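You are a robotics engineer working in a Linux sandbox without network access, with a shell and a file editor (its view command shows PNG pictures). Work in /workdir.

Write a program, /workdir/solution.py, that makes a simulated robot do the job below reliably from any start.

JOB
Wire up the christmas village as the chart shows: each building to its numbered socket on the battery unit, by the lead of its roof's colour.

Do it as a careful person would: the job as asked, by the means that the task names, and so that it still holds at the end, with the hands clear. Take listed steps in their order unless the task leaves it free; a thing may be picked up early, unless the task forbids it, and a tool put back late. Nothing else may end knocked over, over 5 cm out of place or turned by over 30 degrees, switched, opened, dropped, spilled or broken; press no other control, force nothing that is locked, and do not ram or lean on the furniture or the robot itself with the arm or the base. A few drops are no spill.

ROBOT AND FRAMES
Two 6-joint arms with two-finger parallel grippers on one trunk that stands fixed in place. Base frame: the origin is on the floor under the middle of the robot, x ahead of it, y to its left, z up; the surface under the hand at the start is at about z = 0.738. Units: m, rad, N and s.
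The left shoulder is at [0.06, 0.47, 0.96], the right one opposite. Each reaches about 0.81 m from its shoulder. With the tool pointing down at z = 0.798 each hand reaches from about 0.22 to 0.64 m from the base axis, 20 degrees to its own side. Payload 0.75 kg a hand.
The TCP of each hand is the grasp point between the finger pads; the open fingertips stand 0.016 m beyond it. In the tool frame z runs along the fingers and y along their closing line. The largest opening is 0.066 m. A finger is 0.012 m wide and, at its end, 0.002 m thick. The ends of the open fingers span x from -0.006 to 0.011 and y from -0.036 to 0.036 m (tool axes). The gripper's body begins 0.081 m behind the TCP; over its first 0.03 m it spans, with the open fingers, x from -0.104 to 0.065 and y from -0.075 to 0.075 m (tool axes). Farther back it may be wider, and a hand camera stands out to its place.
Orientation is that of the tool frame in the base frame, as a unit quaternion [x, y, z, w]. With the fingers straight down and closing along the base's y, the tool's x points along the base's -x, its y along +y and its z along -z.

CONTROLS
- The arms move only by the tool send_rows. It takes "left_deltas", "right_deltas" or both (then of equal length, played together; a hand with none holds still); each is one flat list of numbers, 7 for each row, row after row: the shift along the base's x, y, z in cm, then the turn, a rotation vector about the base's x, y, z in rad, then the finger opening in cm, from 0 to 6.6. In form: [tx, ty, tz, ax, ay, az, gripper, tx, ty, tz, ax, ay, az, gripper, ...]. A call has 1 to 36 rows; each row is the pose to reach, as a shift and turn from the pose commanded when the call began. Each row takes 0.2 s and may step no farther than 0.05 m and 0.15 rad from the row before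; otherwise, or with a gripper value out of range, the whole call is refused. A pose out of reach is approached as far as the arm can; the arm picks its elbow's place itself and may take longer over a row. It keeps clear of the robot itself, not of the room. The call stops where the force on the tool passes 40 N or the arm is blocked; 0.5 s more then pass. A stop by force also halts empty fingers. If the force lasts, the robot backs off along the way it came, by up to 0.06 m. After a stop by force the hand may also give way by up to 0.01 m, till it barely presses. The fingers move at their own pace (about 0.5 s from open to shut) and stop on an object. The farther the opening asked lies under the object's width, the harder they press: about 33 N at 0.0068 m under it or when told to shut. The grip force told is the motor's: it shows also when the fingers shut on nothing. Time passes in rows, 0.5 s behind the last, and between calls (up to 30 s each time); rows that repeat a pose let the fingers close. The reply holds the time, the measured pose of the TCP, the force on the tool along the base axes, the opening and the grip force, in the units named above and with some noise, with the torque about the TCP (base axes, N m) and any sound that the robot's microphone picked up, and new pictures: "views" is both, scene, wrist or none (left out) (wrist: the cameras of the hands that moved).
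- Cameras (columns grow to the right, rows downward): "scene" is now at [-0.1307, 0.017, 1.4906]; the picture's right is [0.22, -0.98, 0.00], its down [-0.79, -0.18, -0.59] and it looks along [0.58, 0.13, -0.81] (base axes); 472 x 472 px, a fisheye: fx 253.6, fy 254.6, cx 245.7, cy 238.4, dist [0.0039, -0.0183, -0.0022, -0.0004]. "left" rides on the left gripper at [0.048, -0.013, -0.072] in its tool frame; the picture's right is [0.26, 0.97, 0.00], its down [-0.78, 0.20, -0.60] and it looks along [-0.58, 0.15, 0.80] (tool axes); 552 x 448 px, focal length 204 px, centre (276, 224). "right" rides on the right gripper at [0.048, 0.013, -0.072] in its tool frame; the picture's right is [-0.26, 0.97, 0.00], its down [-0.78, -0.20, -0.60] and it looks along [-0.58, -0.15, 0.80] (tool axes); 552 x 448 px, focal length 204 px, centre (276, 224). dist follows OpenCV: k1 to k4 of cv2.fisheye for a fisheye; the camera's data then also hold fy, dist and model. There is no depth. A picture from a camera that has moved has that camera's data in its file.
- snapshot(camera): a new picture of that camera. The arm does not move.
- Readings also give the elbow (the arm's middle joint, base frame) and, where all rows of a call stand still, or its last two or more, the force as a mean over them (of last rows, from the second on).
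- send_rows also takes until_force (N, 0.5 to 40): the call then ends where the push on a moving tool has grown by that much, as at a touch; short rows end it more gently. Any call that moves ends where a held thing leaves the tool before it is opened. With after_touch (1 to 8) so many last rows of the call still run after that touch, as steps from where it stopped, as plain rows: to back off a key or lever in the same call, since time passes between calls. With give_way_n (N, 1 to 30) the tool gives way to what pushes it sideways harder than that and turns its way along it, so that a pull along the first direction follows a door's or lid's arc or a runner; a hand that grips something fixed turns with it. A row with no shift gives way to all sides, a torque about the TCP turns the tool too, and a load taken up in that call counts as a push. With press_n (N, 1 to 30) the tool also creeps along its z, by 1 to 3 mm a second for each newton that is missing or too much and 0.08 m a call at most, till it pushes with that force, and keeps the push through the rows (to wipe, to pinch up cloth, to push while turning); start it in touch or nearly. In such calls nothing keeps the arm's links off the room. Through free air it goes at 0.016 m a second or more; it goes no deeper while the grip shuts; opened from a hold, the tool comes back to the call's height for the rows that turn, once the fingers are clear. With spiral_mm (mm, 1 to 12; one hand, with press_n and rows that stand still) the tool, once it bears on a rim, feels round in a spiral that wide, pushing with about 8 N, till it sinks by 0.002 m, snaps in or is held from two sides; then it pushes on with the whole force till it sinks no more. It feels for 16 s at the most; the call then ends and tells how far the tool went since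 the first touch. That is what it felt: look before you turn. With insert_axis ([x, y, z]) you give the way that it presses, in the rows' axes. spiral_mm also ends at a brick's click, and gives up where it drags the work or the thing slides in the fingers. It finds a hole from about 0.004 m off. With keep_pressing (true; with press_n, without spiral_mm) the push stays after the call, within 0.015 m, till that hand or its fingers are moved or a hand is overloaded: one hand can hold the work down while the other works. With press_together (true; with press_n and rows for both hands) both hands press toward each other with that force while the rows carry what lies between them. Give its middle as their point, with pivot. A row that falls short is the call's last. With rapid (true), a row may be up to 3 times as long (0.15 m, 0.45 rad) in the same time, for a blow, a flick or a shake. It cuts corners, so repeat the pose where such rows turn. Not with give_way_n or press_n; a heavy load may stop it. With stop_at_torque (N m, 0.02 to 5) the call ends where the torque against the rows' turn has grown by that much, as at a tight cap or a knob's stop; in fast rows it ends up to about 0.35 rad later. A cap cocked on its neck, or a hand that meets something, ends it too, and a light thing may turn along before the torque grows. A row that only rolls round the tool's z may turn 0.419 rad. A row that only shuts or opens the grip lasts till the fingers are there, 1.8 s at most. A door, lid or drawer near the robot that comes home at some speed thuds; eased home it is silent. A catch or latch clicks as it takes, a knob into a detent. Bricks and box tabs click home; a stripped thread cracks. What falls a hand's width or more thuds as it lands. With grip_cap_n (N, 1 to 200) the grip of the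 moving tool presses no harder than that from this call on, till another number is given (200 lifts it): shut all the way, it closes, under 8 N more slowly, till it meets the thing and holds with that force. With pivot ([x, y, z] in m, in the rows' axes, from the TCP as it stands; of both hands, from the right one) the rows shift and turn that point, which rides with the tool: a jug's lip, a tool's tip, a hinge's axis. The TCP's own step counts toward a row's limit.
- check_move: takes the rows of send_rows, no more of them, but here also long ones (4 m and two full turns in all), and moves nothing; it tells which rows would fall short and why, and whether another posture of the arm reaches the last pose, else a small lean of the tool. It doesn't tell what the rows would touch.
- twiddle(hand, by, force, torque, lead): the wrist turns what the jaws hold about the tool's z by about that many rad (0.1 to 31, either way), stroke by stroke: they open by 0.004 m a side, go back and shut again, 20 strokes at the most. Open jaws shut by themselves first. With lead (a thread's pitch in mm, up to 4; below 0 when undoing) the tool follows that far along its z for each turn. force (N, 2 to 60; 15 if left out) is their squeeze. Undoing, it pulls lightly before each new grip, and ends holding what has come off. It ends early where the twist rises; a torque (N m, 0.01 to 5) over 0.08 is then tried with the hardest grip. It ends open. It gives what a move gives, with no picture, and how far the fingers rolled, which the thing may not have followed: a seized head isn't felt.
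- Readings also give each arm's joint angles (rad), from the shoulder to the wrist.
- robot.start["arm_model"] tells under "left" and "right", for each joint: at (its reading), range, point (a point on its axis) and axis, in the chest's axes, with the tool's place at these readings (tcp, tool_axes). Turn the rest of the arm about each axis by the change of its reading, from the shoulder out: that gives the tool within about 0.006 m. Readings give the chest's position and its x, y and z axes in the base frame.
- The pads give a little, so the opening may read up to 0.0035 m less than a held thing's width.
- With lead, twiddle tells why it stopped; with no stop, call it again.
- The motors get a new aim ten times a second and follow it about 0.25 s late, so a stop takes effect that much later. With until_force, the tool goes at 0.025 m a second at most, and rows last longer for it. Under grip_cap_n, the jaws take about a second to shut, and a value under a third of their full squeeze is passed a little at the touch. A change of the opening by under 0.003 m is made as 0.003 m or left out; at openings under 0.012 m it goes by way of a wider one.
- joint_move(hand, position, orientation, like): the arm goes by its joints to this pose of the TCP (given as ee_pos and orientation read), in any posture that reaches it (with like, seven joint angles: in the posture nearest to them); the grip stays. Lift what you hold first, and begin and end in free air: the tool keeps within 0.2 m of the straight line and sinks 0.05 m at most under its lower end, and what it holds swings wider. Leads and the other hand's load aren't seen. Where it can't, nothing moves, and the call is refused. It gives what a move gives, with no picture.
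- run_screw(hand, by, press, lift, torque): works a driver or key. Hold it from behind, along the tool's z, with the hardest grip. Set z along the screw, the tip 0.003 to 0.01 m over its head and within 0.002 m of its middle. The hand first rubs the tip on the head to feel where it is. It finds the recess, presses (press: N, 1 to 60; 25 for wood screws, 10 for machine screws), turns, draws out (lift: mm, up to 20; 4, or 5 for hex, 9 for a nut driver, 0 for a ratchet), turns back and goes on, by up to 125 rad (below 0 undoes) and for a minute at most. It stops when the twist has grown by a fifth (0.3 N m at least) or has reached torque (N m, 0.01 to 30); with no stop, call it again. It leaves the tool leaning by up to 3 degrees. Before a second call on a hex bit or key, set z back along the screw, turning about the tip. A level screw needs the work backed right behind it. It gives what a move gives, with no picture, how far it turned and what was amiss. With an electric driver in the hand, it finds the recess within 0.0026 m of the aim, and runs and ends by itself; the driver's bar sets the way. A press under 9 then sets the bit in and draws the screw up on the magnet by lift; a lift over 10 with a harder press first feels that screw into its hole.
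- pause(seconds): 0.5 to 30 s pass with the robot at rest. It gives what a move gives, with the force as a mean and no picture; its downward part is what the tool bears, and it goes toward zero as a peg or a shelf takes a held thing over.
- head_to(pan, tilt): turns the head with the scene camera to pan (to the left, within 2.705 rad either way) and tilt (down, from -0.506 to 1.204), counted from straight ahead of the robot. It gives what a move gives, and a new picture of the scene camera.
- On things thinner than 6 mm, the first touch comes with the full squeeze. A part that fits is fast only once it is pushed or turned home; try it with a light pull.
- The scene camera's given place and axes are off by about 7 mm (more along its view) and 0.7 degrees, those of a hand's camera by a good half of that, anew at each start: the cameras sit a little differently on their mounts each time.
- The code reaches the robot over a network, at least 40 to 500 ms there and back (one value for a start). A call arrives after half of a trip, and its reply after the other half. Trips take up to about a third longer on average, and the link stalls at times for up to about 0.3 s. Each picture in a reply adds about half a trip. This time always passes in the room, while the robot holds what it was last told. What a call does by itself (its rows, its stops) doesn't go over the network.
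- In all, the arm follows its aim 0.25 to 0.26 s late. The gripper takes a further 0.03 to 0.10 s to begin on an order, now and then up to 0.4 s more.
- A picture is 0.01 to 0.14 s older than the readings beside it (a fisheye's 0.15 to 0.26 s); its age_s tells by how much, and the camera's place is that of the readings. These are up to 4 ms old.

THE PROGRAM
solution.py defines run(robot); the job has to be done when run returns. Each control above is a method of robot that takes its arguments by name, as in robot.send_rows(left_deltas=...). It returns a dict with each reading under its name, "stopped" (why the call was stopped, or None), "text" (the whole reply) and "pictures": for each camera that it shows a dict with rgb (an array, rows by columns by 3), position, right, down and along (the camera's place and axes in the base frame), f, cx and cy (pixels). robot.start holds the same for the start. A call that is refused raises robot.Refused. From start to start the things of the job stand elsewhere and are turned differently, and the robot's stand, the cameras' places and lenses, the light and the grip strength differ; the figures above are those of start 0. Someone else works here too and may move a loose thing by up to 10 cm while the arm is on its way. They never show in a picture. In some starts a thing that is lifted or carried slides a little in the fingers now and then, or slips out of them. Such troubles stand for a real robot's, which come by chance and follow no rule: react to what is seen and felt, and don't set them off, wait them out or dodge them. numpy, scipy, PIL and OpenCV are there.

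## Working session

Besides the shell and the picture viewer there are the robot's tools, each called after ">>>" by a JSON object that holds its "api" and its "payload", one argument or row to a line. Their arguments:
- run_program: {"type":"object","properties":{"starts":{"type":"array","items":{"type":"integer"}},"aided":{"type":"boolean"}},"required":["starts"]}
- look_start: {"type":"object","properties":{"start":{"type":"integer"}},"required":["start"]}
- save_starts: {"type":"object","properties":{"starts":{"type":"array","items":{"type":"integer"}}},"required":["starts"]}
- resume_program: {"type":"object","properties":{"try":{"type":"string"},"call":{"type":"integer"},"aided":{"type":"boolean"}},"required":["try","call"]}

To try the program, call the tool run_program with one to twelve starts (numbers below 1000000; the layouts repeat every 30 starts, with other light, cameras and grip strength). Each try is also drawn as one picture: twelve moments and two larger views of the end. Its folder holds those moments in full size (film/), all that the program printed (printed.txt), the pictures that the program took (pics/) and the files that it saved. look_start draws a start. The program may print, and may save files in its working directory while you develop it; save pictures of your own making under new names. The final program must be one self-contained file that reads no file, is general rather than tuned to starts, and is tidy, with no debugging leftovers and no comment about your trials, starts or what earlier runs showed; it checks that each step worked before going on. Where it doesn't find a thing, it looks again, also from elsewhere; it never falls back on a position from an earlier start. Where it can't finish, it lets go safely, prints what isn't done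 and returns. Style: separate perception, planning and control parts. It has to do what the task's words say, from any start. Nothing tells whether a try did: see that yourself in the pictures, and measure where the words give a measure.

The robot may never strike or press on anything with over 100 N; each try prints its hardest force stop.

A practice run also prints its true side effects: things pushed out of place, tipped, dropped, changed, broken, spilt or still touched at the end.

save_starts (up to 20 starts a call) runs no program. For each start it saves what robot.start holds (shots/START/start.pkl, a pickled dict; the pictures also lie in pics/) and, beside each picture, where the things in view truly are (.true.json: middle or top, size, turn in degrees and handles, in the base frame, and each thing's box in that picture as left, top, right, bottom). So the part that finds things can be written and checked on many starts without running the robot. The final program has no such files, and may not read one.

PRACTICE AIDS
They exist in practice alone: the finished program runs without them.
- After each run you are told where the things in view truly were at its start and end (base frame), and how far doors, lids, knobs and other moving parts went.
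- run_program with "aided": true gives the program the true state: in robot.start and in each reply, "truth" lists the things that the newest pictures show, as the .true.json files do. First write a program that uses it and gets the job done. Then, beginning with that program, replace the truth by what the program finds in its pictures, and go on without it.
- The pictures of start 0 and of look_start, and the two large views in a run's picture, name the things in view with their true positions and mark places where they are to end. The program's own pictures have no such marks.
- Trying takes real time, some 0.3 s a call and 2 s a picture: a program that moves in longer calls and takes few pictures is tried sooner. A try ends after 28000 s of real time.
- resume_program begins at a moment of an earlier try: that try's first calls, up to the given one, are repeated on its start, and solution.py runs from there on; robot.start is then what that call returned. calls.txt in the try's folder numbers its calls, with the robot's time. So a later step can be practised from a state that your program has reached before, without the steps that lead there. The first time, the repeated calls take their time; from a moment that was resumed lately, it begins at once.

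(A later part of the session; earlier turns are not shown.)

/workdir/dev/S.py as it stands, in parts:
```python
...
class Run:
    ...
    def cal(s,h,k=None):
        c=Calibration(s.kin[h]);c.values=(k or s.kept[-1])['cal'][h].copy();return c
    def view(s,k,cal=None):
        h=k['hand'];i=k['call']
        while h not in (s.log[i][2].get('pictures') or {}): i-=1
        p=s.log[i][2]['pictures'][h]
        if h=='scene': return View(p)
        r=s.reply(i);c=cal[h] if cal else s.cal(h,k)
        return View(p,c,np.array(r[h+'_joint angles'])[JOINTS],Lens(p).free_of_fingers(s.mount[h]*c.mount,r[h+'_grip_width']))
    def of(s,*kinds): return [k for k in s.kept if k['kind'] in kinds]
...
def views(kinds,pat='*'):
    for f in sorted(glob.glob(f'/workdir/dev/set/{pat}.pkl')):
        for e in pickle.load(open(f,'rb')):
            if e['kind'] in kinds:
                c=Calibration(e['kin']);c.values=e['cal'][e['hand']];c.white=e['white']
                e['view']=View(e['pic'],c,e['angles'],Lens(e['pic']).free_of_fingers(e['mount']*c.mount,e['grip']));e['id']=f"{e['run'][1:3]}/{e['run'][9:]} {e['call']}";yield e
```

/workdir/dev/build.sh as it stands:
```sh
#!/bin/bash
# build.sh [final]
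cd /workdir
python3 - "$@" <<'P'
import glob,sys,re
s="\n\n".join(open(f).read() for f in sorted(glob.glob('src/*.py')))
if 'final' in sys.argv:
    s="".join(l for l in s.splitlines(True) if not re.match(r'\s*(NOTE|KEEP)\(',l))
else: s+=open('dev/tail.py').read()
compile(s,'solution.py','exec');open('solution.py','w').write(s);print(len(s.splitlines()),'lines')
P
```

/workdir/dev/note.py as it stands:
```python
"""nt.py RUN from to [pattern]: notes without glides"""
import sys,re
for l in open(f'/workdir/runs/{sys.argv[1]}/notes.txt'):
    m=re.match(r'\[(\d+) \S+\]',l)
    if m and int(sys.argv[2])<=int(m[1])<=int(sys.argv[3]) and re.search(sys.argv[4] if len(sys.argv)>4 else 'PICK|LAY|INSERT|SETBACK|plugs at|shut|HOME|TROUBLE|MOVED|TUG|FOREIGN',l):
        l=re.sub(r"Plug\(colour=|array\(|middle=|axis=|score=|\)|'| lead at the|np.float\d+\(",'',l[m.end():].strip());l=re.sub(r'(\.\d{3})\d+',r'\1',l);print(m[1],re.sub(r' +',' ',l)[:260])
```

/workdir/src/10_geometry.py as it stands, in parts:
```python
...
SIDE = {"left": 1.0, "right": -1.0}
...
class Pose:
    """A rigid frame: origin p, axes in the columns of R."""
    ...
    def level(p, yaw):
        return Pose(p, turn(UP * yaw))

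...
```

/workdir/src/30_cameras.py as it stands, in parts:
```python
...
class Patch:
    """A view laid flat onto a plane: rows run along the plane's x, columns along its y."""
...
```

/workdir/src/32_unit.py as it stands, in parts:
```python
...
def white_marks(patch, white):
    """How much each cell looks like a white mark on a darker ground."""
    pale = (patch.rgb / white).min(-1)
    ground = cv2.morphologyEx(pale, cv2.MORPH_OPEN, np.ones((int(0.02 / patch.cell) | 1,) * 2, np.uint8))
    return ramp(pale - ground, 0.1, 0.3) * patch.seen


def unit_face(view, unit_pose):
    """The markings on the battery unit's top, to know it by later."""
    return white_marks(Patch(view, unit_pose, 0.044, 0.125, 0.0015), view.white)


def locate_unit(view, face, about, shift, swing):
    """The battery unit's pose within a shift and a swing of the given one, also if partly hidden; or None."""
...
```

```bash
cd /workdir/dev; cat S.py st.py kv.py resume.py; ls ../runs/032_start84 ; ls ../runs | tail -30
```

```text
"""load src/*.py as one namespace"""
import glob,pickle,json,time,sys,os
for _f in sorted(glob.glob('/workdir/src/*.py')): exec(compile(open(_f).read(),_f,'exec'))
np.set_printoptions(linewidth=200,suppress=True,precision=2)
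def show(ims,cols,name='a'):
    ims=[np.clip(i if i.ndim==3 else np.dstack([i]*3),0,255).astype(np.uint8) for i in ims]
    H=max(i.shape[0] for i in ims)+2;W=max(i.shape[1] for i in ims)+2;M=np.zeros((-(-len(ims)//cols)*H,cols*W,3),np.uint8)
    for k,i in enumerate(ims): M[k//cols*H:k//cols*H+i.shape[0],k%cols*W:k%cols*W+i.shape[1]]=i
    cv2.imwrite(f'/workdir/dev/v/{name}.png',M[...,::-1])
def label(im,t,c=(0,255,255)):
    im=np.ascontiguousarray(np.clip(im,0,255).astype(np.uint8));cv2.putText(im,str(t),(3,13),0,.45,c,1,cv2.LINE_AA);return im
def revive(x):
    if isinstance(x,dict):
        d={k:revive(v) for k,v in x.items() if k!='__class__'}
        if '__class__' in x:
            o=object.__new__(globals()[x['__class__']]);o.__dict__.update(d);return o
        return d
    if isinstance(x,(list,tuple)): return type(x)(revive(v) for v in x)
    return x
class Run:
    def __init__(s,name):
        if not os.path.isdir(name): name=sorted(glob.glob(f'/workdir/runs/{name}'))[-1]
        s.name=name;s.log,s.kept=pickle.load(open(name+'/log.pkl','rb'));s.kept=[revive(k) for k in s.kept];s0=s.log[0][2]
        s.kin={h:Kinematics(h,s0['arm_model'][h],s0['chest position']) for h in SIDE}
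        s.mount={h:s.rpose(s0,h).inverse()*camera_pose(s0['pictures'][h]) for h in SIDE}
    def rpose(s,r,h): return Pose(r[h+'_ee_pos'],Rotation.from_quat(r[h+'_orientation']).as_matrix())
    def reply(s,i):
        while 'left_ee_pos' not in s.log[i][2]: i-=1
        return s.log[i][2]
    def cal(s,h,k=None):
        c=Calibration(s.kin[h]);c.values=(k or s.kept[-1])['cal'][h].copy();return c
    def view(s,k,cal=None):
        h=k['hand'];i=k['call']
        while h not in (s.log[i][2].get('pictures') or {}): i-=1
        p=s.log[i][2]['pictures'][h]
        if h=='scene': return View(p)
        r=s.reply(i);c=cal[h] if cal else s.cal(h,k)
        return View(p,c,np.array(r[h+'_joint angles'])[JOINTS],Lens(p).free_of_fingers(s.mount[h]*c.mount,r[h+'_grip_width']))
    def of(s,*kinds): return [k for k in s.kept if k['kind'] in kinds]
    def truth(s,i0=0,i1=None):
        T={}
        for n,k,r in s.log[i0:i1]:
            for t in r.get('truth') or []:
                if 'plug' in t['name']:
                    L=T.setdefault(t['name'],[]);L[:]=[u for u in L if np.linalg.norm(np.subtract(u['centre'],t['centre']))>.008][-1:]+[t]
                else: T[t['name']]=t
        return T
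def db(*kinds):
    L=pickle.load(open('/workdir/dev/lay.pkl','rb'))
    for e in pickle.load(open('/workdir/dev/db.pkl','rb')):
        if e['kind'] in kinds: yield dict(e,view=View(e['pic'],free=e['free']),lay=L[e['s']])
if os.path.exists('/workdir/dev/v/a.png'): os.remove('/workdir/dev/v/a.png')

def plot(series,size=(300,260),title='',xr=None,yr=None,line=True):
    W,H=size;im=np.full((H,W,3),255,np.uint8);cols=[(200,0,0),(0,140,0),(0,0,220),(200,120,0),(150,0,150),(0,150,150),(90,90,90)]
    X=np.concatenate([np.asarray(s[0],float) for s in series]);Y=np.concatenate([np.asarray(s[1],float) for s in series])
    xr=xr or (X.min(),X.max()+1e-9);yr=yr or (Y.min(),Y.max()+1e-9)
    px=lambda x,y:(int(30+(x-xr[0])/(xr[1]-xr[0])*(W-40)),int(H-20-(y-yr[0])/(yr[1]-yr[0])*(H-40)))
    cv2.line(im,px(xr[0],0),px(xr[1],0),(200,200,200));cv2.line(im,px(0,yr[0]),px(0,yr[1]),(200,200,200))
    for k,(x,y) in enumerate(series):
        P=[px(a,b) for a,b in zip(x,y)]
        for p in P: cv2.circle(im,p,2,cols[k%7],-1)
        if line: cv2.polylines(im,[np.array(P)],False,cols[k%7],1,cv2.LINE_AA)
    for t,p in ((title,(60,12)),(f'{yr[1]:.3g}',(0,24)),(f'{yr[0]:.3g}',(0,H-24)),(f'{xr[0]:.3g}',(25,H-5)),(f'{xr[1]:.3g}',(W-40,H-5))): cv2.putText(im,t,p,0,.4,(0,0,0),1,cv2.LINE_AA)
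    return im
def views(kinds,pat='*'):
    for f in sorted(glob.glob(f'/workdir/dev/set/{pat}.pkl')):
        for e in pickle.load(open(f,'rb')):
            if e['kind'] in kinds:
                c=Calibration(e['kin']);c.values=e['cal'][e['hand']];c.white=e['white']
                e['view']=View(e['pic'],c,e['angles'],Lens(e['pic']).free_of_fingers(e['mount']*c.mount,e['grip']));e['id']=f"{e['run'][1:3]}/{e['run'][9:]} {e['call']}";yield e
from S import *
class Rb: pass
def state(run,call):
    R=Run(run);k=[k for k in R.kept if k['call']<=call][-1];Rb.start=R.log[0][2];v=k['village'];v.seated={End(e.colour,e.at_unit) for e in v.seated};P={}
    for h in SIDE:
        a=Arm(Rb,h);a.note(R.reply(call));a.calibration.values=k['cal'][h];P[h]=PlugPlanner(a,v)
    return R,k,v,P
if __name__=='__main__':
  import subprocess
  print(subprocess.getoutput("python3 note.py 024_start42 520 1100 'green'|cut -c1-150|head -8; python3 note.py 024_start45 0 1100 'SETB|LAY|PICK.*yellow'|cut -c1-150; python3 note.py 024_start37 700 1100 'SETB|LAY'|cut -c1-150"))
"""kv.py RUN call [call...] [RUN call...] [-z]: pictures (upright for insertion views); -z crops the middle"""
from S import *
ims=[];z='-z' in sys.argv
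for a in sys.argv[1:]:
    if a=='-z': continue
    if '_' in a: log=pickle.load(open(f'/workdir/runs/{a}/log.pkl','rb'))[0];name=a.split('start')[1];continue
    c=int(a)
    while not log[c][2].get('pictures'): c-=1
    n,p=list(log[c][2]['pictures'].items())[0];im=p['rgb']
    if n=='scene': im=cv2.resize(im[120:330,105:365],(552,448),interpolation=cv2.INTER_CUBIC)
    else:
        if z: im=im[30:300,110:442]
        if p['down'][2]>.5: im=im[::-1,::-1]
    ims.append(label(im,f'{name} {c}'))
show(ims,4 if z else 2 if len(ims) in (2,4) else 3)
"""resume.py RUN CALL 'code': build a solution.py that restores the state at that call and runs the code (job, village, hands, survey, k=last kept)"""
from S import *
import base64,zlib
R=Run(sys.argv[1]);call=int(sys.argv[2]);raw=pickle.load(open(R.name+'/log.pkl','rb'))[1]
ks=[k for k in raw if k['call']<=call];k=ks[-1];k0=R.of('leads')[0];cal={x:R.cal(x,k0) for x in SIDE};v0=k0['village']
for h in SIDE: cal[h].white=np.median([s.white for q in R.of('houses') if q['hand']==h and q['call']<k0['call'] for v in [R.view(q,cal)] for s in find_buildings(v,np.r_[v0.unit.p[0]+.15,v.camera.p[1],v0.table+BASE_HEIGHT],.15,.3) if np.linalg.norm(s.frame.p-v.camera.p)<.45],0)
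face=np.median([unit_face(R.view(c,cal),v0.unit) for c in R.of('cal')],0).astype(np.float16)
held=[q for q in ks if q['kind']=='held']
s0={a:b for a,b in R.log[0][2].items() if a not in('truth','text','pictures')};s0['pictures']={h:dict(p,rgb=np.zeros_like(p['rgb'])) for h,p in R.log[0][2]['pictures'].items()}
op={h:next((kw[h+'_deltas'][-1]/100 for n,kw,r in R.log[call::-1] if h+'_deltas' in kw),.066) for h in SIDE}
st=dict(k=k,white={h:cal[h].white for h in SIDE},face=face,held=held[-1] if held else None,s0=s0,now={a:b for a,b in R.reply(call).items() if a not in('pictures','text')},aim=R.log[call+1][2]['_aim'],op=op)
os.system('./build.sh')
open('/workdir/solution.py','a').write(f'''
import base64, zlib
def _revive(x):
    if isinstance(x,dict):
        d={{k:_revive(v) for k,v in x.items() if k!='__class__'}}
        if '__class__' in x:
            o=object.__new__(globals()[x['__class__']]);o.__dict__.update(d);return o
        return d
    return type(x)(_revive(v) for v in x) if isinstance(x,(list,tuple)) else x
def _run(robot):
    st=_revive(pickle.loads(zlib.decompress(base64.b64decode("{base64.b64encode(zlib.compress(pickle.dumps(st))).decode()}"))))
    robot.start=st['s0'];_LOG[0]=('start',{{}},st['s0']);job=Job(robot);k=st['k'];village,hands,survey=job.village,job.hands,job.survey
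    village.__dict__.update(vars(k['village']));village.seated=set(village.seated);village.unsnapped=set(village.unsnapped);village.face=st['face'].astype(float)
    for h,hand in hands.items():
        a=hand.arm;a.note(st['now']);a.snapped=False;a.calibration.values=k['cal'][h];a.calibration.white=st['white'][h];a.aim=Pose(*st['aim'][h]);a.opening=st['op'][h]
        hand.parked=effort(a.posture,hand.planner.rest_posture())<.15
        if a.holds_plug(): hand.held=st['held']['held'];hand.grasp=Grasp(np.arctan2(*abs(hand.held.axis[[0,2]])),0,int(np.sign(hand.held.axis[2])));busy=hand
'''+''.join('    '+l+'\n' for l in sys.argv[3].split('\n')))
calls.txt
film
film.png
log.pkl
notes.txt
pics
printed.txt
solution.py
025_start43
026_start43
027_start32
027_start47
027_start48
027_start49
027_start50
027_start51
027_start52
027_start54
027_start55
027_start57
027_start58
027_start67
028_start58
029_start58
030_start58
031_start55
032_start62
032_start77
032_start78
032_start79
032_start80
032_start81
032_start82
032_start84
032_start85
032_start87
032_start88
032_start97
```

```bash
cd /workdir/dev; python3 kv.py 032_start84 311 314; cat tail.py; cat ../src/30_cameras.py | sed -n 1,130p
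```

```text
# ---- development wrapper ----
import pickle, time, traceback
np.set_printoptions(linewidth=200, suppress=True, precision=4)
cv2.setNumThreads(1)
_LOG, _KEPT, _OUT = [], [], open("notes.txt", "w")
_JOB = []


def NOTE(*a):
    r = _LOG[-1][2]
    print(f"[{len(_LOG) - 1} {r.get('time_s')}]", *a, file=_OUT, flush=True)


def KEEP(kind, view=None, **more):
    job = _JOB[0]
    hand = [h for h, a in job.arms.items() if view is not None and a.calibration is view.calibration]
    _KEPT.append(dict(kind=kind, call=len(_LOG) - 1, hand=hand[0] if hand else "scene",
                      cal={h: a.calibration.values.copy() for h, a in job.arms.items()}, village=_plain(job.village), **_plain(more)))


def _plain(x):
    if isinstance(x, dict):
    if isinstance(x, set):
    if isinstance(x, (list, tuple)):
        return type(x)(_plain(v) for v in x)
    if type(x).__name__ in ("View", "Arm", "Patch"):
        return None
    if hasattr(x, "__dict__") and not isinstance(x, np.ndarray):
        return {"__class__": type(x).__name__, **_plain(vars(x))}
    return x


class _Spy:
    def __init__(self, robot):
        self._robot, self.start, self.Refused = robot, robot.start, robot.Refused
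        _LOG.append(("start", {}, robot.start))

    def __getattr__(self, name):
        def call(**k):
            r = getattr(self._robot, name)(**k)
            _LOG.append((name, k, r))
            if _JOB:
                r["_aim"] = {h: (a.aim.p, a.aim.R) for h, a in _JOB[0].arms.items()}
            return r
        return call


_run, _init = run, Job.__init__


def _spy_init(self, robot):
    _init(self, robot)
    _JOB.append(self)


Job.__init__ = _spy_init
Setback.__init__ = lambda self, text: (NOTE("raised", text), Exception.__init__(self, text))[1]


def run(robot):
    t0, c0 = time.time(), time.process_time()
    try:
        _run(_Spy(robot))
    except Exception:
        NOTE("CRASH", traceback.format_exc())
        print("CRASH", traceback.format_exc()[-120:])
    finally:
        NOTE("real", round(time.time() - t0), "cpu", round(time.process_time() - c0))
        pickle.dump((_LOG, _KEPT), open("log.pkl", "wb"))


import json
_RNG = np.random.default_rng()


def _json(**k):
    return json.dumps(k)


def _tilt(hand):
    r = hand.arm.reply
    return [t["tilt"] for t in r.get("truth") or [] if hand.held and t["name"] == hand.held.colour + " plug" and np.linalg.norm(t["centre"] - hand.arm.pose.p) < .04]
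# ----------------------------------------------------------------------------
# Perception: pictures and calibration
# ----------------------------------------------------------------------------

def tone(ratio):
    """Colours, given in shares of white, on a scale on which light and shade count for little."""
    level = np.log(ratio + 0.07)
    return level - 0.55 * level.mean(-1, keepdims=True)


def chroma(ratio):
    """Colours as complex numbers: the angle is the hue, the size the vividness."""
    ratio = np.asarray(ratio)
    return ratio @ np.exp(2j * np.pi / 3 * np.arange(3)) / (ratio.max(-1) + 0.07)


def hue(ratio):
    return np.angle(chroma(ratio))


def tint(ratio):
    """Colours on a scale on which hue counts most, and gloss hardly at all."""
    wheel = chroma(ratio)
    wheel = 2 * wheel / np.maximum(abs(wheel), 0.3)
    return np.stack([wheel.real, wheel.imag, 0.6 * np.log(ratio.max(-1) + 0.07)], -1).astype(np.float32)


def colour_name(ratio):
    """The lead colour that is nearest in hue to a colour, given in shares of white."""
    return min(COLOURS, key=lambda name: abs(wrap(hue(ratio) - hue(COLOURS[name]))))


def coloured(ratio, name):
    """Which of these colours, given in shares of white, are of a lead's colour."""
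    return ((abs(wrap(hue(ratio) - hue(COLOURS[name]))) < np.radians(25 if name in ("green", "purple") else 12))
            & (np.ptp(ratio, axis=-1) > 0.5 * np.ptp(COLOURS[name])))


class Calibration:
    """How far an arm's joints and its camera's mount are off from what is read."""
    SPREAD = np.array([0.03, 0.015, 0.015, 0.06, 0.06, 0.06] + [0.004] * 3 + [0.007] * 3)

    def __init__(self, kinematics):
        self.kinematics = kinematics
        self.values = np.zeros(12)
        self.white = np.full(3, 200.0)

    @property
    def offsets(self):
        return self.values[:6]

    @property
    def mount(self):
        return Pose(self.values[6:9], turn(self.values[9:]))

    def true(self, angles, read):
        """Where a frame on the hand is that is read so at these joint readings."""
        forward = self.kinematics.forward
        return forward(angles + self.offsets) * forward(angles).inverse() * read


class Lens:
    def __init__(self, picture):
        self.size = np.array(picture["rgb"].shape[1::-1])
        self.focal = np.array([picture["f"], picture.get("fy", picture["f"])])
        self.centre = np.array([picture["cx"], picture["cy"]]) - 0.5
        self.fisheye = picture["dist"] if picture.get("model") == "fisheye" else None

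    def pixels(self, local):
        if self.fisheye is None:
            return self.centre + self.focal * local[..., :2] / np.maximum(local[..., 2:], 1e-3)
        off = np.maximum(np.linalg.norm(local[..., :2], axis=-1, keepdims=True), 1e-9)
        angle = np.arctan2(off, local[..., 2:])
        bent = angle * np.polyval([*self.fisheye[::-1], 1], angle**2)
        return self.centre + self.focal * local[..., :2] * bent / off

    def free_of_fingers(self, mount, opening, margin=0.002):
        """A mask of the pixels that the fingers leave free."""
        mask = np.ones(self.size[::-1], np.uint8)
        for side in (1, -1):
            sections = finger_sections(opening, side) + margin * np.array([1, -1, 1, -side, side])
            for k in range(len(sections) - 1):
                local = mount.to_local(outline_points(sections[k:k + 2], 0.01))
                pixels = self.pixels(local[local[:, 2] > 0.003])
                cv2.fillConvexPoly(mask, cv2.convexHull(pixels.astype(np.int32)), 0)
        return mask


def camera_pose(picture):
    axes = np.column_stack([picture["right"], picture["down"], picture["along"]])
    return Pose(picture["position"], Rotation.from_matrix(axes).as_matrix())


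class View:
    """A picture and where it was taken from; a hand's view follows that hand's calibration."""

    def __init__(self, picture, calibration=None, angles=None, free=None):
        self.rgb = picture["rgb"].astype(np.float32)
        self.lens = Lens(picture)
        self.read = camera_pose(picture)
        self.calibration, self.angles = calibration, angles
        self.free = np.ones(self.rgb.shape[:2], np.uint8) if free is None else free

    @property
    def camera(self):
        if self.calibration is None:
            return self.read
        return self.calibration.true(self.angles, self.read) * self.calibration.mount

    @property
    def white(self):
        return self.calibration.white

    @cached_property
    def tint(self):
        return tint(self.rgb / self.white)

    @cached_property
    def vividness(self):
        return abs(chroma(self.rgb / self.white)).astype(np.float32)

    def shows(self, points):
        columns, rows = np.moveaxis(np.clip(self.pixels(points) + 1.5, 0, self.lens.size + 1).astype(int), -1, 0)
        return np.pad(self.free, 1)[rows, columns] > 0

    def pixels(self, points):
        return self.lens.pixels(self.camera.to_local(points))


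def sample(image, pixels, border=cv2.BORDER_REPLICATE):
```

View /workdir/dev/v/a.png

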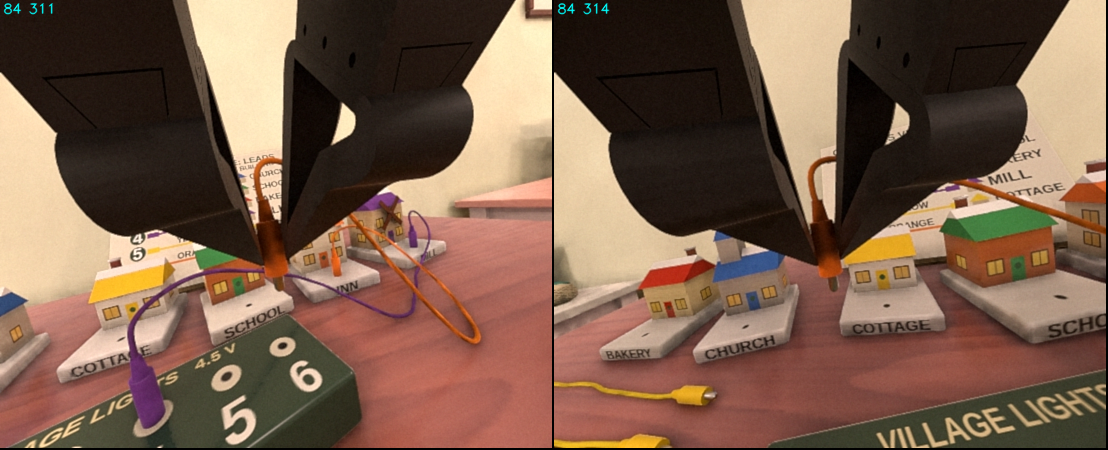

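```bash
cd /workdir/dev; sed -n 130,213p ../src/30_cameras.py; cat mkset.py; ls set | wc -l; df -h /workdir | tail -1
```

```text
def sample(image, pixels, border=cv2.BORDER_REPLICATE):
    """The image's values at a two-dimensional array of pixels."""
    return cv2.remap(image, np.clip(pixels, -9, 9999).astype(np.float32), None, cv2.INTER_LINEAR, borderMode=border)


class Patch:
    """A view laid flat onto a plane: rows run along the plane's x, columns along its y."""

    def __init__(self, view, plane, half_x, half_y, cell):
        self.plane, self.cell = plane, cell
        self.middle = np.round(np.array([half_x, half_y]) / cell).astype(int)
        self.points = self.place(np.moveaxis(np.indices(2 * self.middle + 1), 0, -1))
        pixels = view.pixels(self.points)
        self.rgb = sample(view.rgb, pixels)
        self.seen = sample(view.free, pixels, cv2.BORDER_CONSTANT) > 0

    def place(self, cells):
        return self.plane.p + (np.asarray(cells) - self.middle) * self.cell @ self.plane.R[:, :2].T

    def cells(self, points):
        return self.plane.to_local(points)[..., :2] / self.cell + self.middle

    def stencil(self, radius, yaw=0.0):
        """The x and y of a square of cells about its middle, in axes turned by yaw."""
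        n = int(np.ceil(radius / self.cell))
        x, y = np.mgrid[-n:n + 1, -n:n + 1] * self.cell
        return x * np.cos(yaw) + y * np.sin(yaw), y * np.cos(yaw) - x * np.sin(yaw)


def likeness(image, pattern):
    """The normalised correlation of a pattern with an image, at each of the image's cells."""
    padded = np.pad(image, [(n // 2, n // 2) for n in pattern.shape], mode="edge")
    return cv2.matchTemplate(padded.astype(np.float32), pattern.astype(np.float32), cv2.TM_CCOEFF_NORMED)


def mean_over(image, shape):
    """The image's mean over a shape that is laid on each cell."""
    return cv2.filter2D(image.astype(np.float32), -1, (shape / shape.sum()).astype(np.float32),
                        borderType=cv2.BORDER_REPLICATE)


def peaks(score, least, apart):
    """The cells of the local maxima, best first."""
    highest = cv2.dilate(score, np.ones((2 * apart + 1,) * 2, np.uint8))
    cells = np.argwhere((score >= highest) & (score > least))
    return cells[np.argsort(-score[tuple(cells.T)])]


@dataclass
class Sighting:
    """Where a view shows some named marks that lie at one height over the table."""
    view: View
    names: list
    height: float
    places: np.ndarray

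    def __post_init__(self):
        self.pixels = self.view.pixels(self.places)


def adjust(sightings, table):
    """Fit calibrations, table height and marks to all sightings; the calibrations are updated.

    Returns the table's height, the marks' places by name, and each sighting's misfit in pixels.
    """
    calibrations = list(dict.fromkeys(s.view.calibration for s in sightings))
    marks = {name: np.r_[place[:2], s.height] for s in sightings for name, place in zip(s.names, s.places)}
    rows = [[list(marks).index(name) for name in s.names] for s in sightings]
    first, count = np.array(list(marks.values())), 12 * len(calibrations)

    def apply(x):
        for calibration, values in zip(calibrations, x[:count].reshape(-1, 12)):
            calibration.values = values * Calibration.SPREAD
        return first + np.c_[x[count + 1:].reshape(-1, 2) * 0.01, np.full(len(first), table + x[count] * 0.01)]

    def misfits(x):
        places = apply(x)
        return [(s.view.pixels(places[row]) - s.pixels).ravel() for s, row in zip(sightings, rows)]

    start = np.concatenate([c.values / Calibration.SPREAD for c in calibrations] + [np.zeros(1 + 2 * len(first))])
    best = least_squares(lambda x: np.concatenate(misfits(x) + [x[:count + 1]]), start,
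                         loss="soft_l1", f_scale=1.0, xtol=1e-5, ftol=1e-5).x
    return (table + best[count] * 0.01, dict(zip(marks, apply(best))),
            np.array([np.sqrt(np.mean(m**2)) for m in misfits(best)]))
"""mkset.py NNN...: views with the current truth, one file per try in dev/set/"""
from S import *
os.makedirs('set',exist_ok=True)
for n in sys.argv[1:]:
  for d in sorted(glob.glob(f'/workdir/runs/{n}_*')):
    R=Run(d);out=[];before=[]
    for k in R.of('leads','pick','hole','seated','home','held','near','houses'):
        i=k['call'];h=k['hand']
        if h=='scene': continue
        while h not in (R.log[i][2].get('pictures') or {}): i-=1
        r=R.reply(i);ang=np.array(r[h+'_joint angles'])[JOINTS]
        if k['kind']=='leads':
            if sum(np.abs(ang-b).max()<.03 for b in before)>=1: continue
            before.append(ang)
        out.append(dict(k,pic=R.log[i][2]['pictures'][h],angles=ang,grip=r[h+'_grip_width'],truth=R.log[i][2].get('truth') or [],mount=R.mount[h],kin=R.kin[h],run=d.split('/')[-1],read=R.rpose(r,h)))
    W={}
    for h in SIDE:
        w=[s.white for k in R.of('houses') if k['hand']==h for v in [R.view(k,{h:R.cal(h)})] for s in find_buildings(v,np.r_[R.kept[-1]['village'].unit.p[0]+.15,v.camera.p[1],R.kept[-1]['village'].table+BASE_HEIGHT],.15,.3) if np.linalg.norm(s.frame.p-v.camera.p)<.45];W[h]=np.median(w,0)
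    for o in out: o['white']=W[o['hand']]
    pickle.dump(out,open('set/'+d.split('/')[-1]+'.pkl','wb'));print(d[-11:],len(out),end='; ')
26
/dev/vda        252G   18G   64G  22% /
```

```bash
cd /workdir/dev; python3 mkset.py 032; cat > faces.py <<'E'
from S import *
F={}
for d in sorted(glob.glob('/workdir/runs/032_*')+glob.glob('/workdir/runs/027_*')):
    R=Run(d);k0=R.of('leads')[0];cal={x:R.cal(x,k0) for x in SIDE};n=d.split('/')[-1]
    W={e['hand']:e['white'] for e in pickle.load(open(f'set/{n}.pkl','rb'))}
    for h in SIDE: cal[h].white=W[h]
    F[n]=np.median([unit_face(R.view(c,cal),k0['village'].unit) for c in R.of('cal')],0),k0['village'].unit
pickle.dump(F,open('faces.pkl','wb'))
E
python3 faces.py; cat > t.py <<'E'
from S import *
F=pickle.load(open('faces.pkl','rb'))
def scores(view,face,about,shift,swing):
    out=[];face=face.astype(np.float32);e=0.05*(face**2).sum()
    for yaw in np.linspace(-swing, swing, 1 + 2 * int(swing / 0.025)):
        patch = Patch(view, Pose.level(about.p, about.yaw + yaw), 0.044 + shift, 0.125 + shift, 0.0015)
        m=white_marks(patch,view.white).astype(np.float32)
        s=lambda a,b: cv2.filter2D(a.astype(np.float32),-1,b,borderType=cv2.BORDER_CONSTANT)
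        sc=s(m,face)/np.sqrt((s(m**2,np.ones_like(face))+e)*(s(patch.seen,face**2)+e))
        d=np.linalg.norm(patch.points-about.p,axis=-1)
        near=(d<.006)&(abs(yaw)<.03)
        out.append(((sc*near).max(),(sc*(d<shift)*((d>.02)|(abs(yaw)>.2))).max()))
    return np.max(out,0)
A=[];last=None
for e in views(['hole'],'0[23][27]*'):
    if e['run'] not in F or not e['end'].at_unit: continue
    key=(e['run'],e['end'].colour)
    if key==last: continue
    last=key
    if e['run']=='032_start84' and e['call']>312: continue
    face,u=F[e['run']]
    s=scores(e['view'],face,u,.11,.3);A.append(s)
    if s[0]<.55 or s[1]>s[0]-.1: print(e['id'],e['end'].colour,s)
A=np.array(A);print(len(A),np.percentile(A,[0,5,50,95,100],axis=0).T)
E
python3 t.py
```

```text
032_start62 138; 032_start77 172; 032_start78 138; 032_start79 140; 032_start80 139; 032_start81 141; 032_start82 143; 032_start84 216; 032_start85 132; 032_start87 134; 032_start88 133; 032_start97 146; Traceback (most recent call last):
  File "/workdir/dev/t.py", line 16, in <module>
    if e['run'] not in F or not e['end'].at_unit: continue
                                ~^^^^^^^
KeyError: 'end'
```

```bash
cd /workdir/dev; python3 - <<'E'
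s=open('t.py').read()
s=s.replace("or not e['end'].at_unit","or e['hole'][2]<e['village'].table+.03").replace("key=(e['run'],e['end'].colour)","key=(e['run'],len(e['village'].seated))").replace("e['end'].colour,","")
open('t.py','w').write(s)
E
time python3 t.py
```

```text
27/54 731 [0.64 0.56]
27/58 277 [0.03 0.3 ]
27/58 852 [0.03 0.31]
27/58 1254 [0.09 0.31]
27/67 576 [0.25 0.4 ]
27/67 669 [0.28 0.38]
27/67 756 [0.23 0.4 ]
32/62 742 [0.69 0.6 ]
32/81 485 [0.4 0.6]
32/81 575 [0.34 0.59]
32/81 668 [0.38 0.55]
32/81 758 [0.33 0.53]
32/88 555 [0.63 0.55]
136 [[nan nan nan nan nan]
 [nan nan nan nan nan]]
real	0m56.478s
user	0m54.192s
sys	0m2.018s
```

```bash
cd /workdir/dev; python3 note.py 032_start81 380 600 'INSERT|MOVED|ENTER|HOME|press| hole' | cut -c1-170; python3 - <<'E'
from S import *
R=Run('027_start67');last=None
for i,(n,k,r) in enumerate(R.log):
    for t in r.get('truth') or []:
        if 'battery' in t['name']:
            c=np.array(t.get('centre') or t.get('top'))
            if last is None or np.linalg.norm(c-last)>.0015: print(i,c*1e3,t.get('yaw') or t.get('turn'));last=c
E
```

```text
388 INSERT orange battery unit [ 0.465 -0.093 0.767] -10 0.575
391 hole [0.3 0.3 0. ] [466. -92.8 767.2]
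393 hole [ 0.3 -0.3 0. ] [466.5 -93.1 766.9]
395 hole [ 0. -0.3 0. ] [466.3 -93.2 767.1]
404 ENTER True 4 -1.3 [-0.2 0.2 -3.5] []
405 press 5 [-0. 0. -0.3] [0.75, 0.8, 7.46] [] 0.010
406 press 8 [ 0.1 -0.1 -1. ] [0.48, 0.1, 9.87] [] 0.010
407 press 11 [ 0.2 0.1 -2.2] [0.69, 0.73, 13.14] [] 0.010
408 press 14 [ 0.1 -0.1 -5.8] [3.44, 3.57, 12.74] [] 0.010
409 HOME True 14 [-0.1 0.2 -5.8] []
434 INSERT green building [ 0.616 -0.082 0.749] 10 0.808
437 hole [-0.9 0. 0. ] [615.1 -82.3 749.2]
439 hole [0.3 0. 0. ] [615.9 -82.3 748.8]
441 hole [-0.3 0. 0. ] [616.3 -82.2 748.3]
451 ENTER True 9 -0.2 [-0.7 0.6 -3.9] []
452 press 5 [ 0. 0.2 -0.1] [-2.47, -1.31, 10.13] [] 0.01
453 press 8 [-0. 0.1 0. ] [0.06, -0.33, 11.98] [] 0.01
454 press 11 [ 0.1 0.2 -0.1] [-0.31, -0.2, 14.38] [] 0.01
455 press 14 [-0.1 -0.2 -1.7] [1.22, 0.91, 16.75] [] 0.01
456 press 17 [-0.1 -0.3 -4.6] [6.08, 3.18, 15.69] [] 0.01
457 HOME True 17 [-0.2 -0. -4.8] []
482 INSERT green battery unit [0.493 0.064 0.767] 18 0.424
485 hole [ 5.7 -4.2 0. ] [498.9 60.3 767.2]
487 hole [0. 0.3 0. ] [498.8 60.5 767.3]
489 hole [0. 0. 0.] [498.8 60.5 767.3]
496 ENTER True 4 -1.7 [ 0. 0.3 -4.5] []
497 press 5 [ 0.1 -0.1 0. ] [-0.87, -0.52, 8.19] [] 0.010
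498 press 8 [-0.1 0. -0.6] [-0.51, -0.68, 11.82] [] 0.010
499 press 11 [-0.2 0.2 -4.7] [2.57, 3.34, 11.08] [] 0.010
500 HOME True 11 [-0.3 0.2 -4.8] []
526 INSERT yellow building [0.582 0.090 0.749] -20 2.480
529 hole [2.7 0.6 0. ] [585. 91.1 749.2]
531 hole [-0.3 0.6 0. ] [583.5 91.8 750.4]
533 hole [0.9 0. 0. ] [582.2 92.2 751.9]
540 ENTER True 4 -1.9 [ 0.3 0.5 -4.4] []
541 press 5 [-0.1 0.1 -0.2] [1.58, -1.46, 8.1] [] 0.01
542 press 8 [-0.2 0.1 -0.5] [0.56, -0.54, 9.74] [] 0.01
543 press 11 [-0.6 0.3 -1.8] [-0.37, -0.76, 13.48] [] 0.01
544 press 14 [-0.3 0.5 -4.2] [5.56, -3.23, 13.49] [] 0.01
545 HOME True 14 [-0.5 0. -4.5] []
569 INSERT yellow battery unit [ 0.472 -0.053 0.767] -14 0.004
572 MOVED yellow battery unit
572 INSERT yellow battery unit [ 0.490 -0.059 0.767] -16 0.206
575 hole [1.8 0. 0. ] [492.5 -59.7 767.2]
577 hole [1.2 0.6 0. ] [494.7 -59.6 766. ]
579 hole [1.2 0.3 0. ] [492.7 -59.1 767.9]
586 ENTER True 4 -2.5 [ 0.3 0.8 -5.9] []
587 press 5 [-0.2 -0.1 -0.2] [-0.78, -0.79, 10.18] [] 0.010
588 press 8 [-0.2 0. -0.4] [-0.68, -1.39, 11.35] [] 0.010
589 press 11 [-0.4 0.5 -2.1] [3.16, -4.01, 11.31] [] 0.010
590 press 14 [-0.4 0.6 -4.3] [1.5, -2.97, 16.03] [] 0.010
591 HOME True 14 [-0.7 -0.2 -4.5] []
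59 [434. -13. 767.] -112.0
500 [430. -13. 767.] -110.0
527 [431. -15. 767.] -111.0
573 [411. -60. 767.] -98.0
574 [387. -59. 767.] -86.0
```

```bash
cd /workdir/dev; python3 note.py 032_start81 409 440 | cut -c1-170; python3 - <<'E'
from S import *
F=pickle.load(open('faces.pkl','rb'));face,u=F['032_start81']
R=Run('032_start81');W={e['hand']:e['white'] for e in pickle.load(open('set/032_start81.pkl','rb'))}
for i in range(400,490):
    for h,p in (R.log[i][2].get('pictures') or {}).items():
        if h=='scene': continue
        v=R.view(dict(hand=h,call=i),{h:R.cal(h)});v.calibration.white=W[h]
        f=locate_unit(v,face,u,.03,.2)
        print(i,h,f and ((f.p-u.p)*1e3,round(np.degrees(f.yaw-u.yaw),1)))
E
```

```text
409 HOME True 14 [-0.1 0.2 -5.8] []
421 plugs at [ 0.397 -0.213] [(green, 0.99]
421 PICK right green, [ 0.395, -0.215 , 0.737], [0.382, 0.923, 0. ], 0.0 [48. 0. 0.] 2.326
432 shut 0.01 33.1 [-6.8 3.8 0.7]
434 INSERT green building [ 0.616 -0.082 0.749] 10 0.808
416 right (array([ 1.48, -0.26,  0.  ]), np.float64(0.0))
421 right None
425 right (array([ 48.58, -11.23,   0.  ]), np.float64(-10.0))
427 right (array([  13.55, -129.34,    0.  ]), np.float64(8.6))
434 right (array([ 23.68, -17.67,   0.  ]), np.float64(-2.9))
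437 right None
439 right None
441 right None
464 right None
469 right (array([11.77, -5.07,  0.  ]), np.float64(7.2))
473 right None
475 right None
482 right None
485 right (array([13.27, -5.14,  0.  ]), np.float64(7.2))
487 right (array([13.27, -5.14,  0.  ]), np.float64(7.2))
489 right (array([13.27, -5.14,  0.  ]), np.float64(7.2))
```

```bash
cd /workdir/dev; python3 kv.py 032_start81 416 421 425 427 434 437 464 465 469; grep -n "^\[4[123][0-9] " ../runs/032_start81/notes.txt | cut -c1-200
```

```text
281:[412 648.4]   glide [ 5.9 -0.9 12. ] [-0.3  0.1 -1.1] [-0.23, -0.05, -1.82] 
282:[413 649.6]   glide [ 6.2 -1.1  9.1] [0.6 0.2 0.3] [-0.44, -0.53, -1.51] 
283:[414 651.3]   glide [-0.6 -0.2 44.7] [0.1 0.5 0.4] [0.36, 0.15, -1.8] 
284:[415 653.5]   glide [-36.6   5.3  49.6] [ 0.1 -0.   0.6] [2.02, 3.13, -0.86] 
285:[419 658.4]  go right 1 [ 44.  15.  99. -12.  68. 117.]
286:[421 None]  plugs at [ 0.3977 -0.2136] [('green', 0.99)]
287:[421 None] PICK right Plug(colour='green', middle=array([ 0.3952, -0.215 ,  0.7372]), axis=array([0.3826, 0.9239, 0.    ]), score=0.0) [48.  0.  0.] 2.3263655601101694
288:[424 668.3]  go right 1 [ 19.  20. 135. 101.  31.  37.]
289:[425 None]   refound 0.0 [-0.1  0.2  0. ] 0.98 []
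290:[426 670.5]   glide [ 10.5  26.9 -38.8] [ 1.6 -0.8 -0.2] [-1.16, -0.84, 1.64] 
291:[428 672.1]   glide [ -1.    1.1 -12.8] [1.8 0.3 1.1] [-0.65, -0.74, 1.55] 
292:[429 673.5]   glide [-1.8 -0.3 -3. ] [-0.4  0.4 -0.5] [-1.26, 0.0, 0.96] 
293:[430 674.9]   glide [ 0.4 -0.4 -3. ] [-0.4  0.1  1.2] [-4.02, -4.25, 6.31] 
294:[432 677.4]   shut 0.01 33.1 [-6.8  3.8  0.7]
295:[433 679.5]   glide [ -5.1 -31.3  54.3] [-0.2  0.1 -0.9] [1.96, 1.04, -2.28] 
296:[434 None]   held [ 1.7  0.6 10.3] 47.9 0.47
297:[434 None] INSERT green lead at the building [ 0.616  -0.0823  0.7492] 10 0.8082241505578905
298:[436 686.7]  go right 4 [ 44.  44.  77. -60.  29.  81.]
299:[437 None]   held [ 1.6  0.6 10.2] 47.9 0.45
300:[437 None]   hole [-0.9  0.   0. ] [615.1 -82.3 749.2]
301:[438 688.6]   glide [ 38.3   8.5 -15.8] [-0.7  0.4 -1.1] [-3.49, -2.92, 0.92] 
302:[439 None]   held [ 1.7  0.6 10.3] 47.9 0.45
303:[439 None]   hole [0.3 0.  0. ] [615.9 -82.3 748.8]
```

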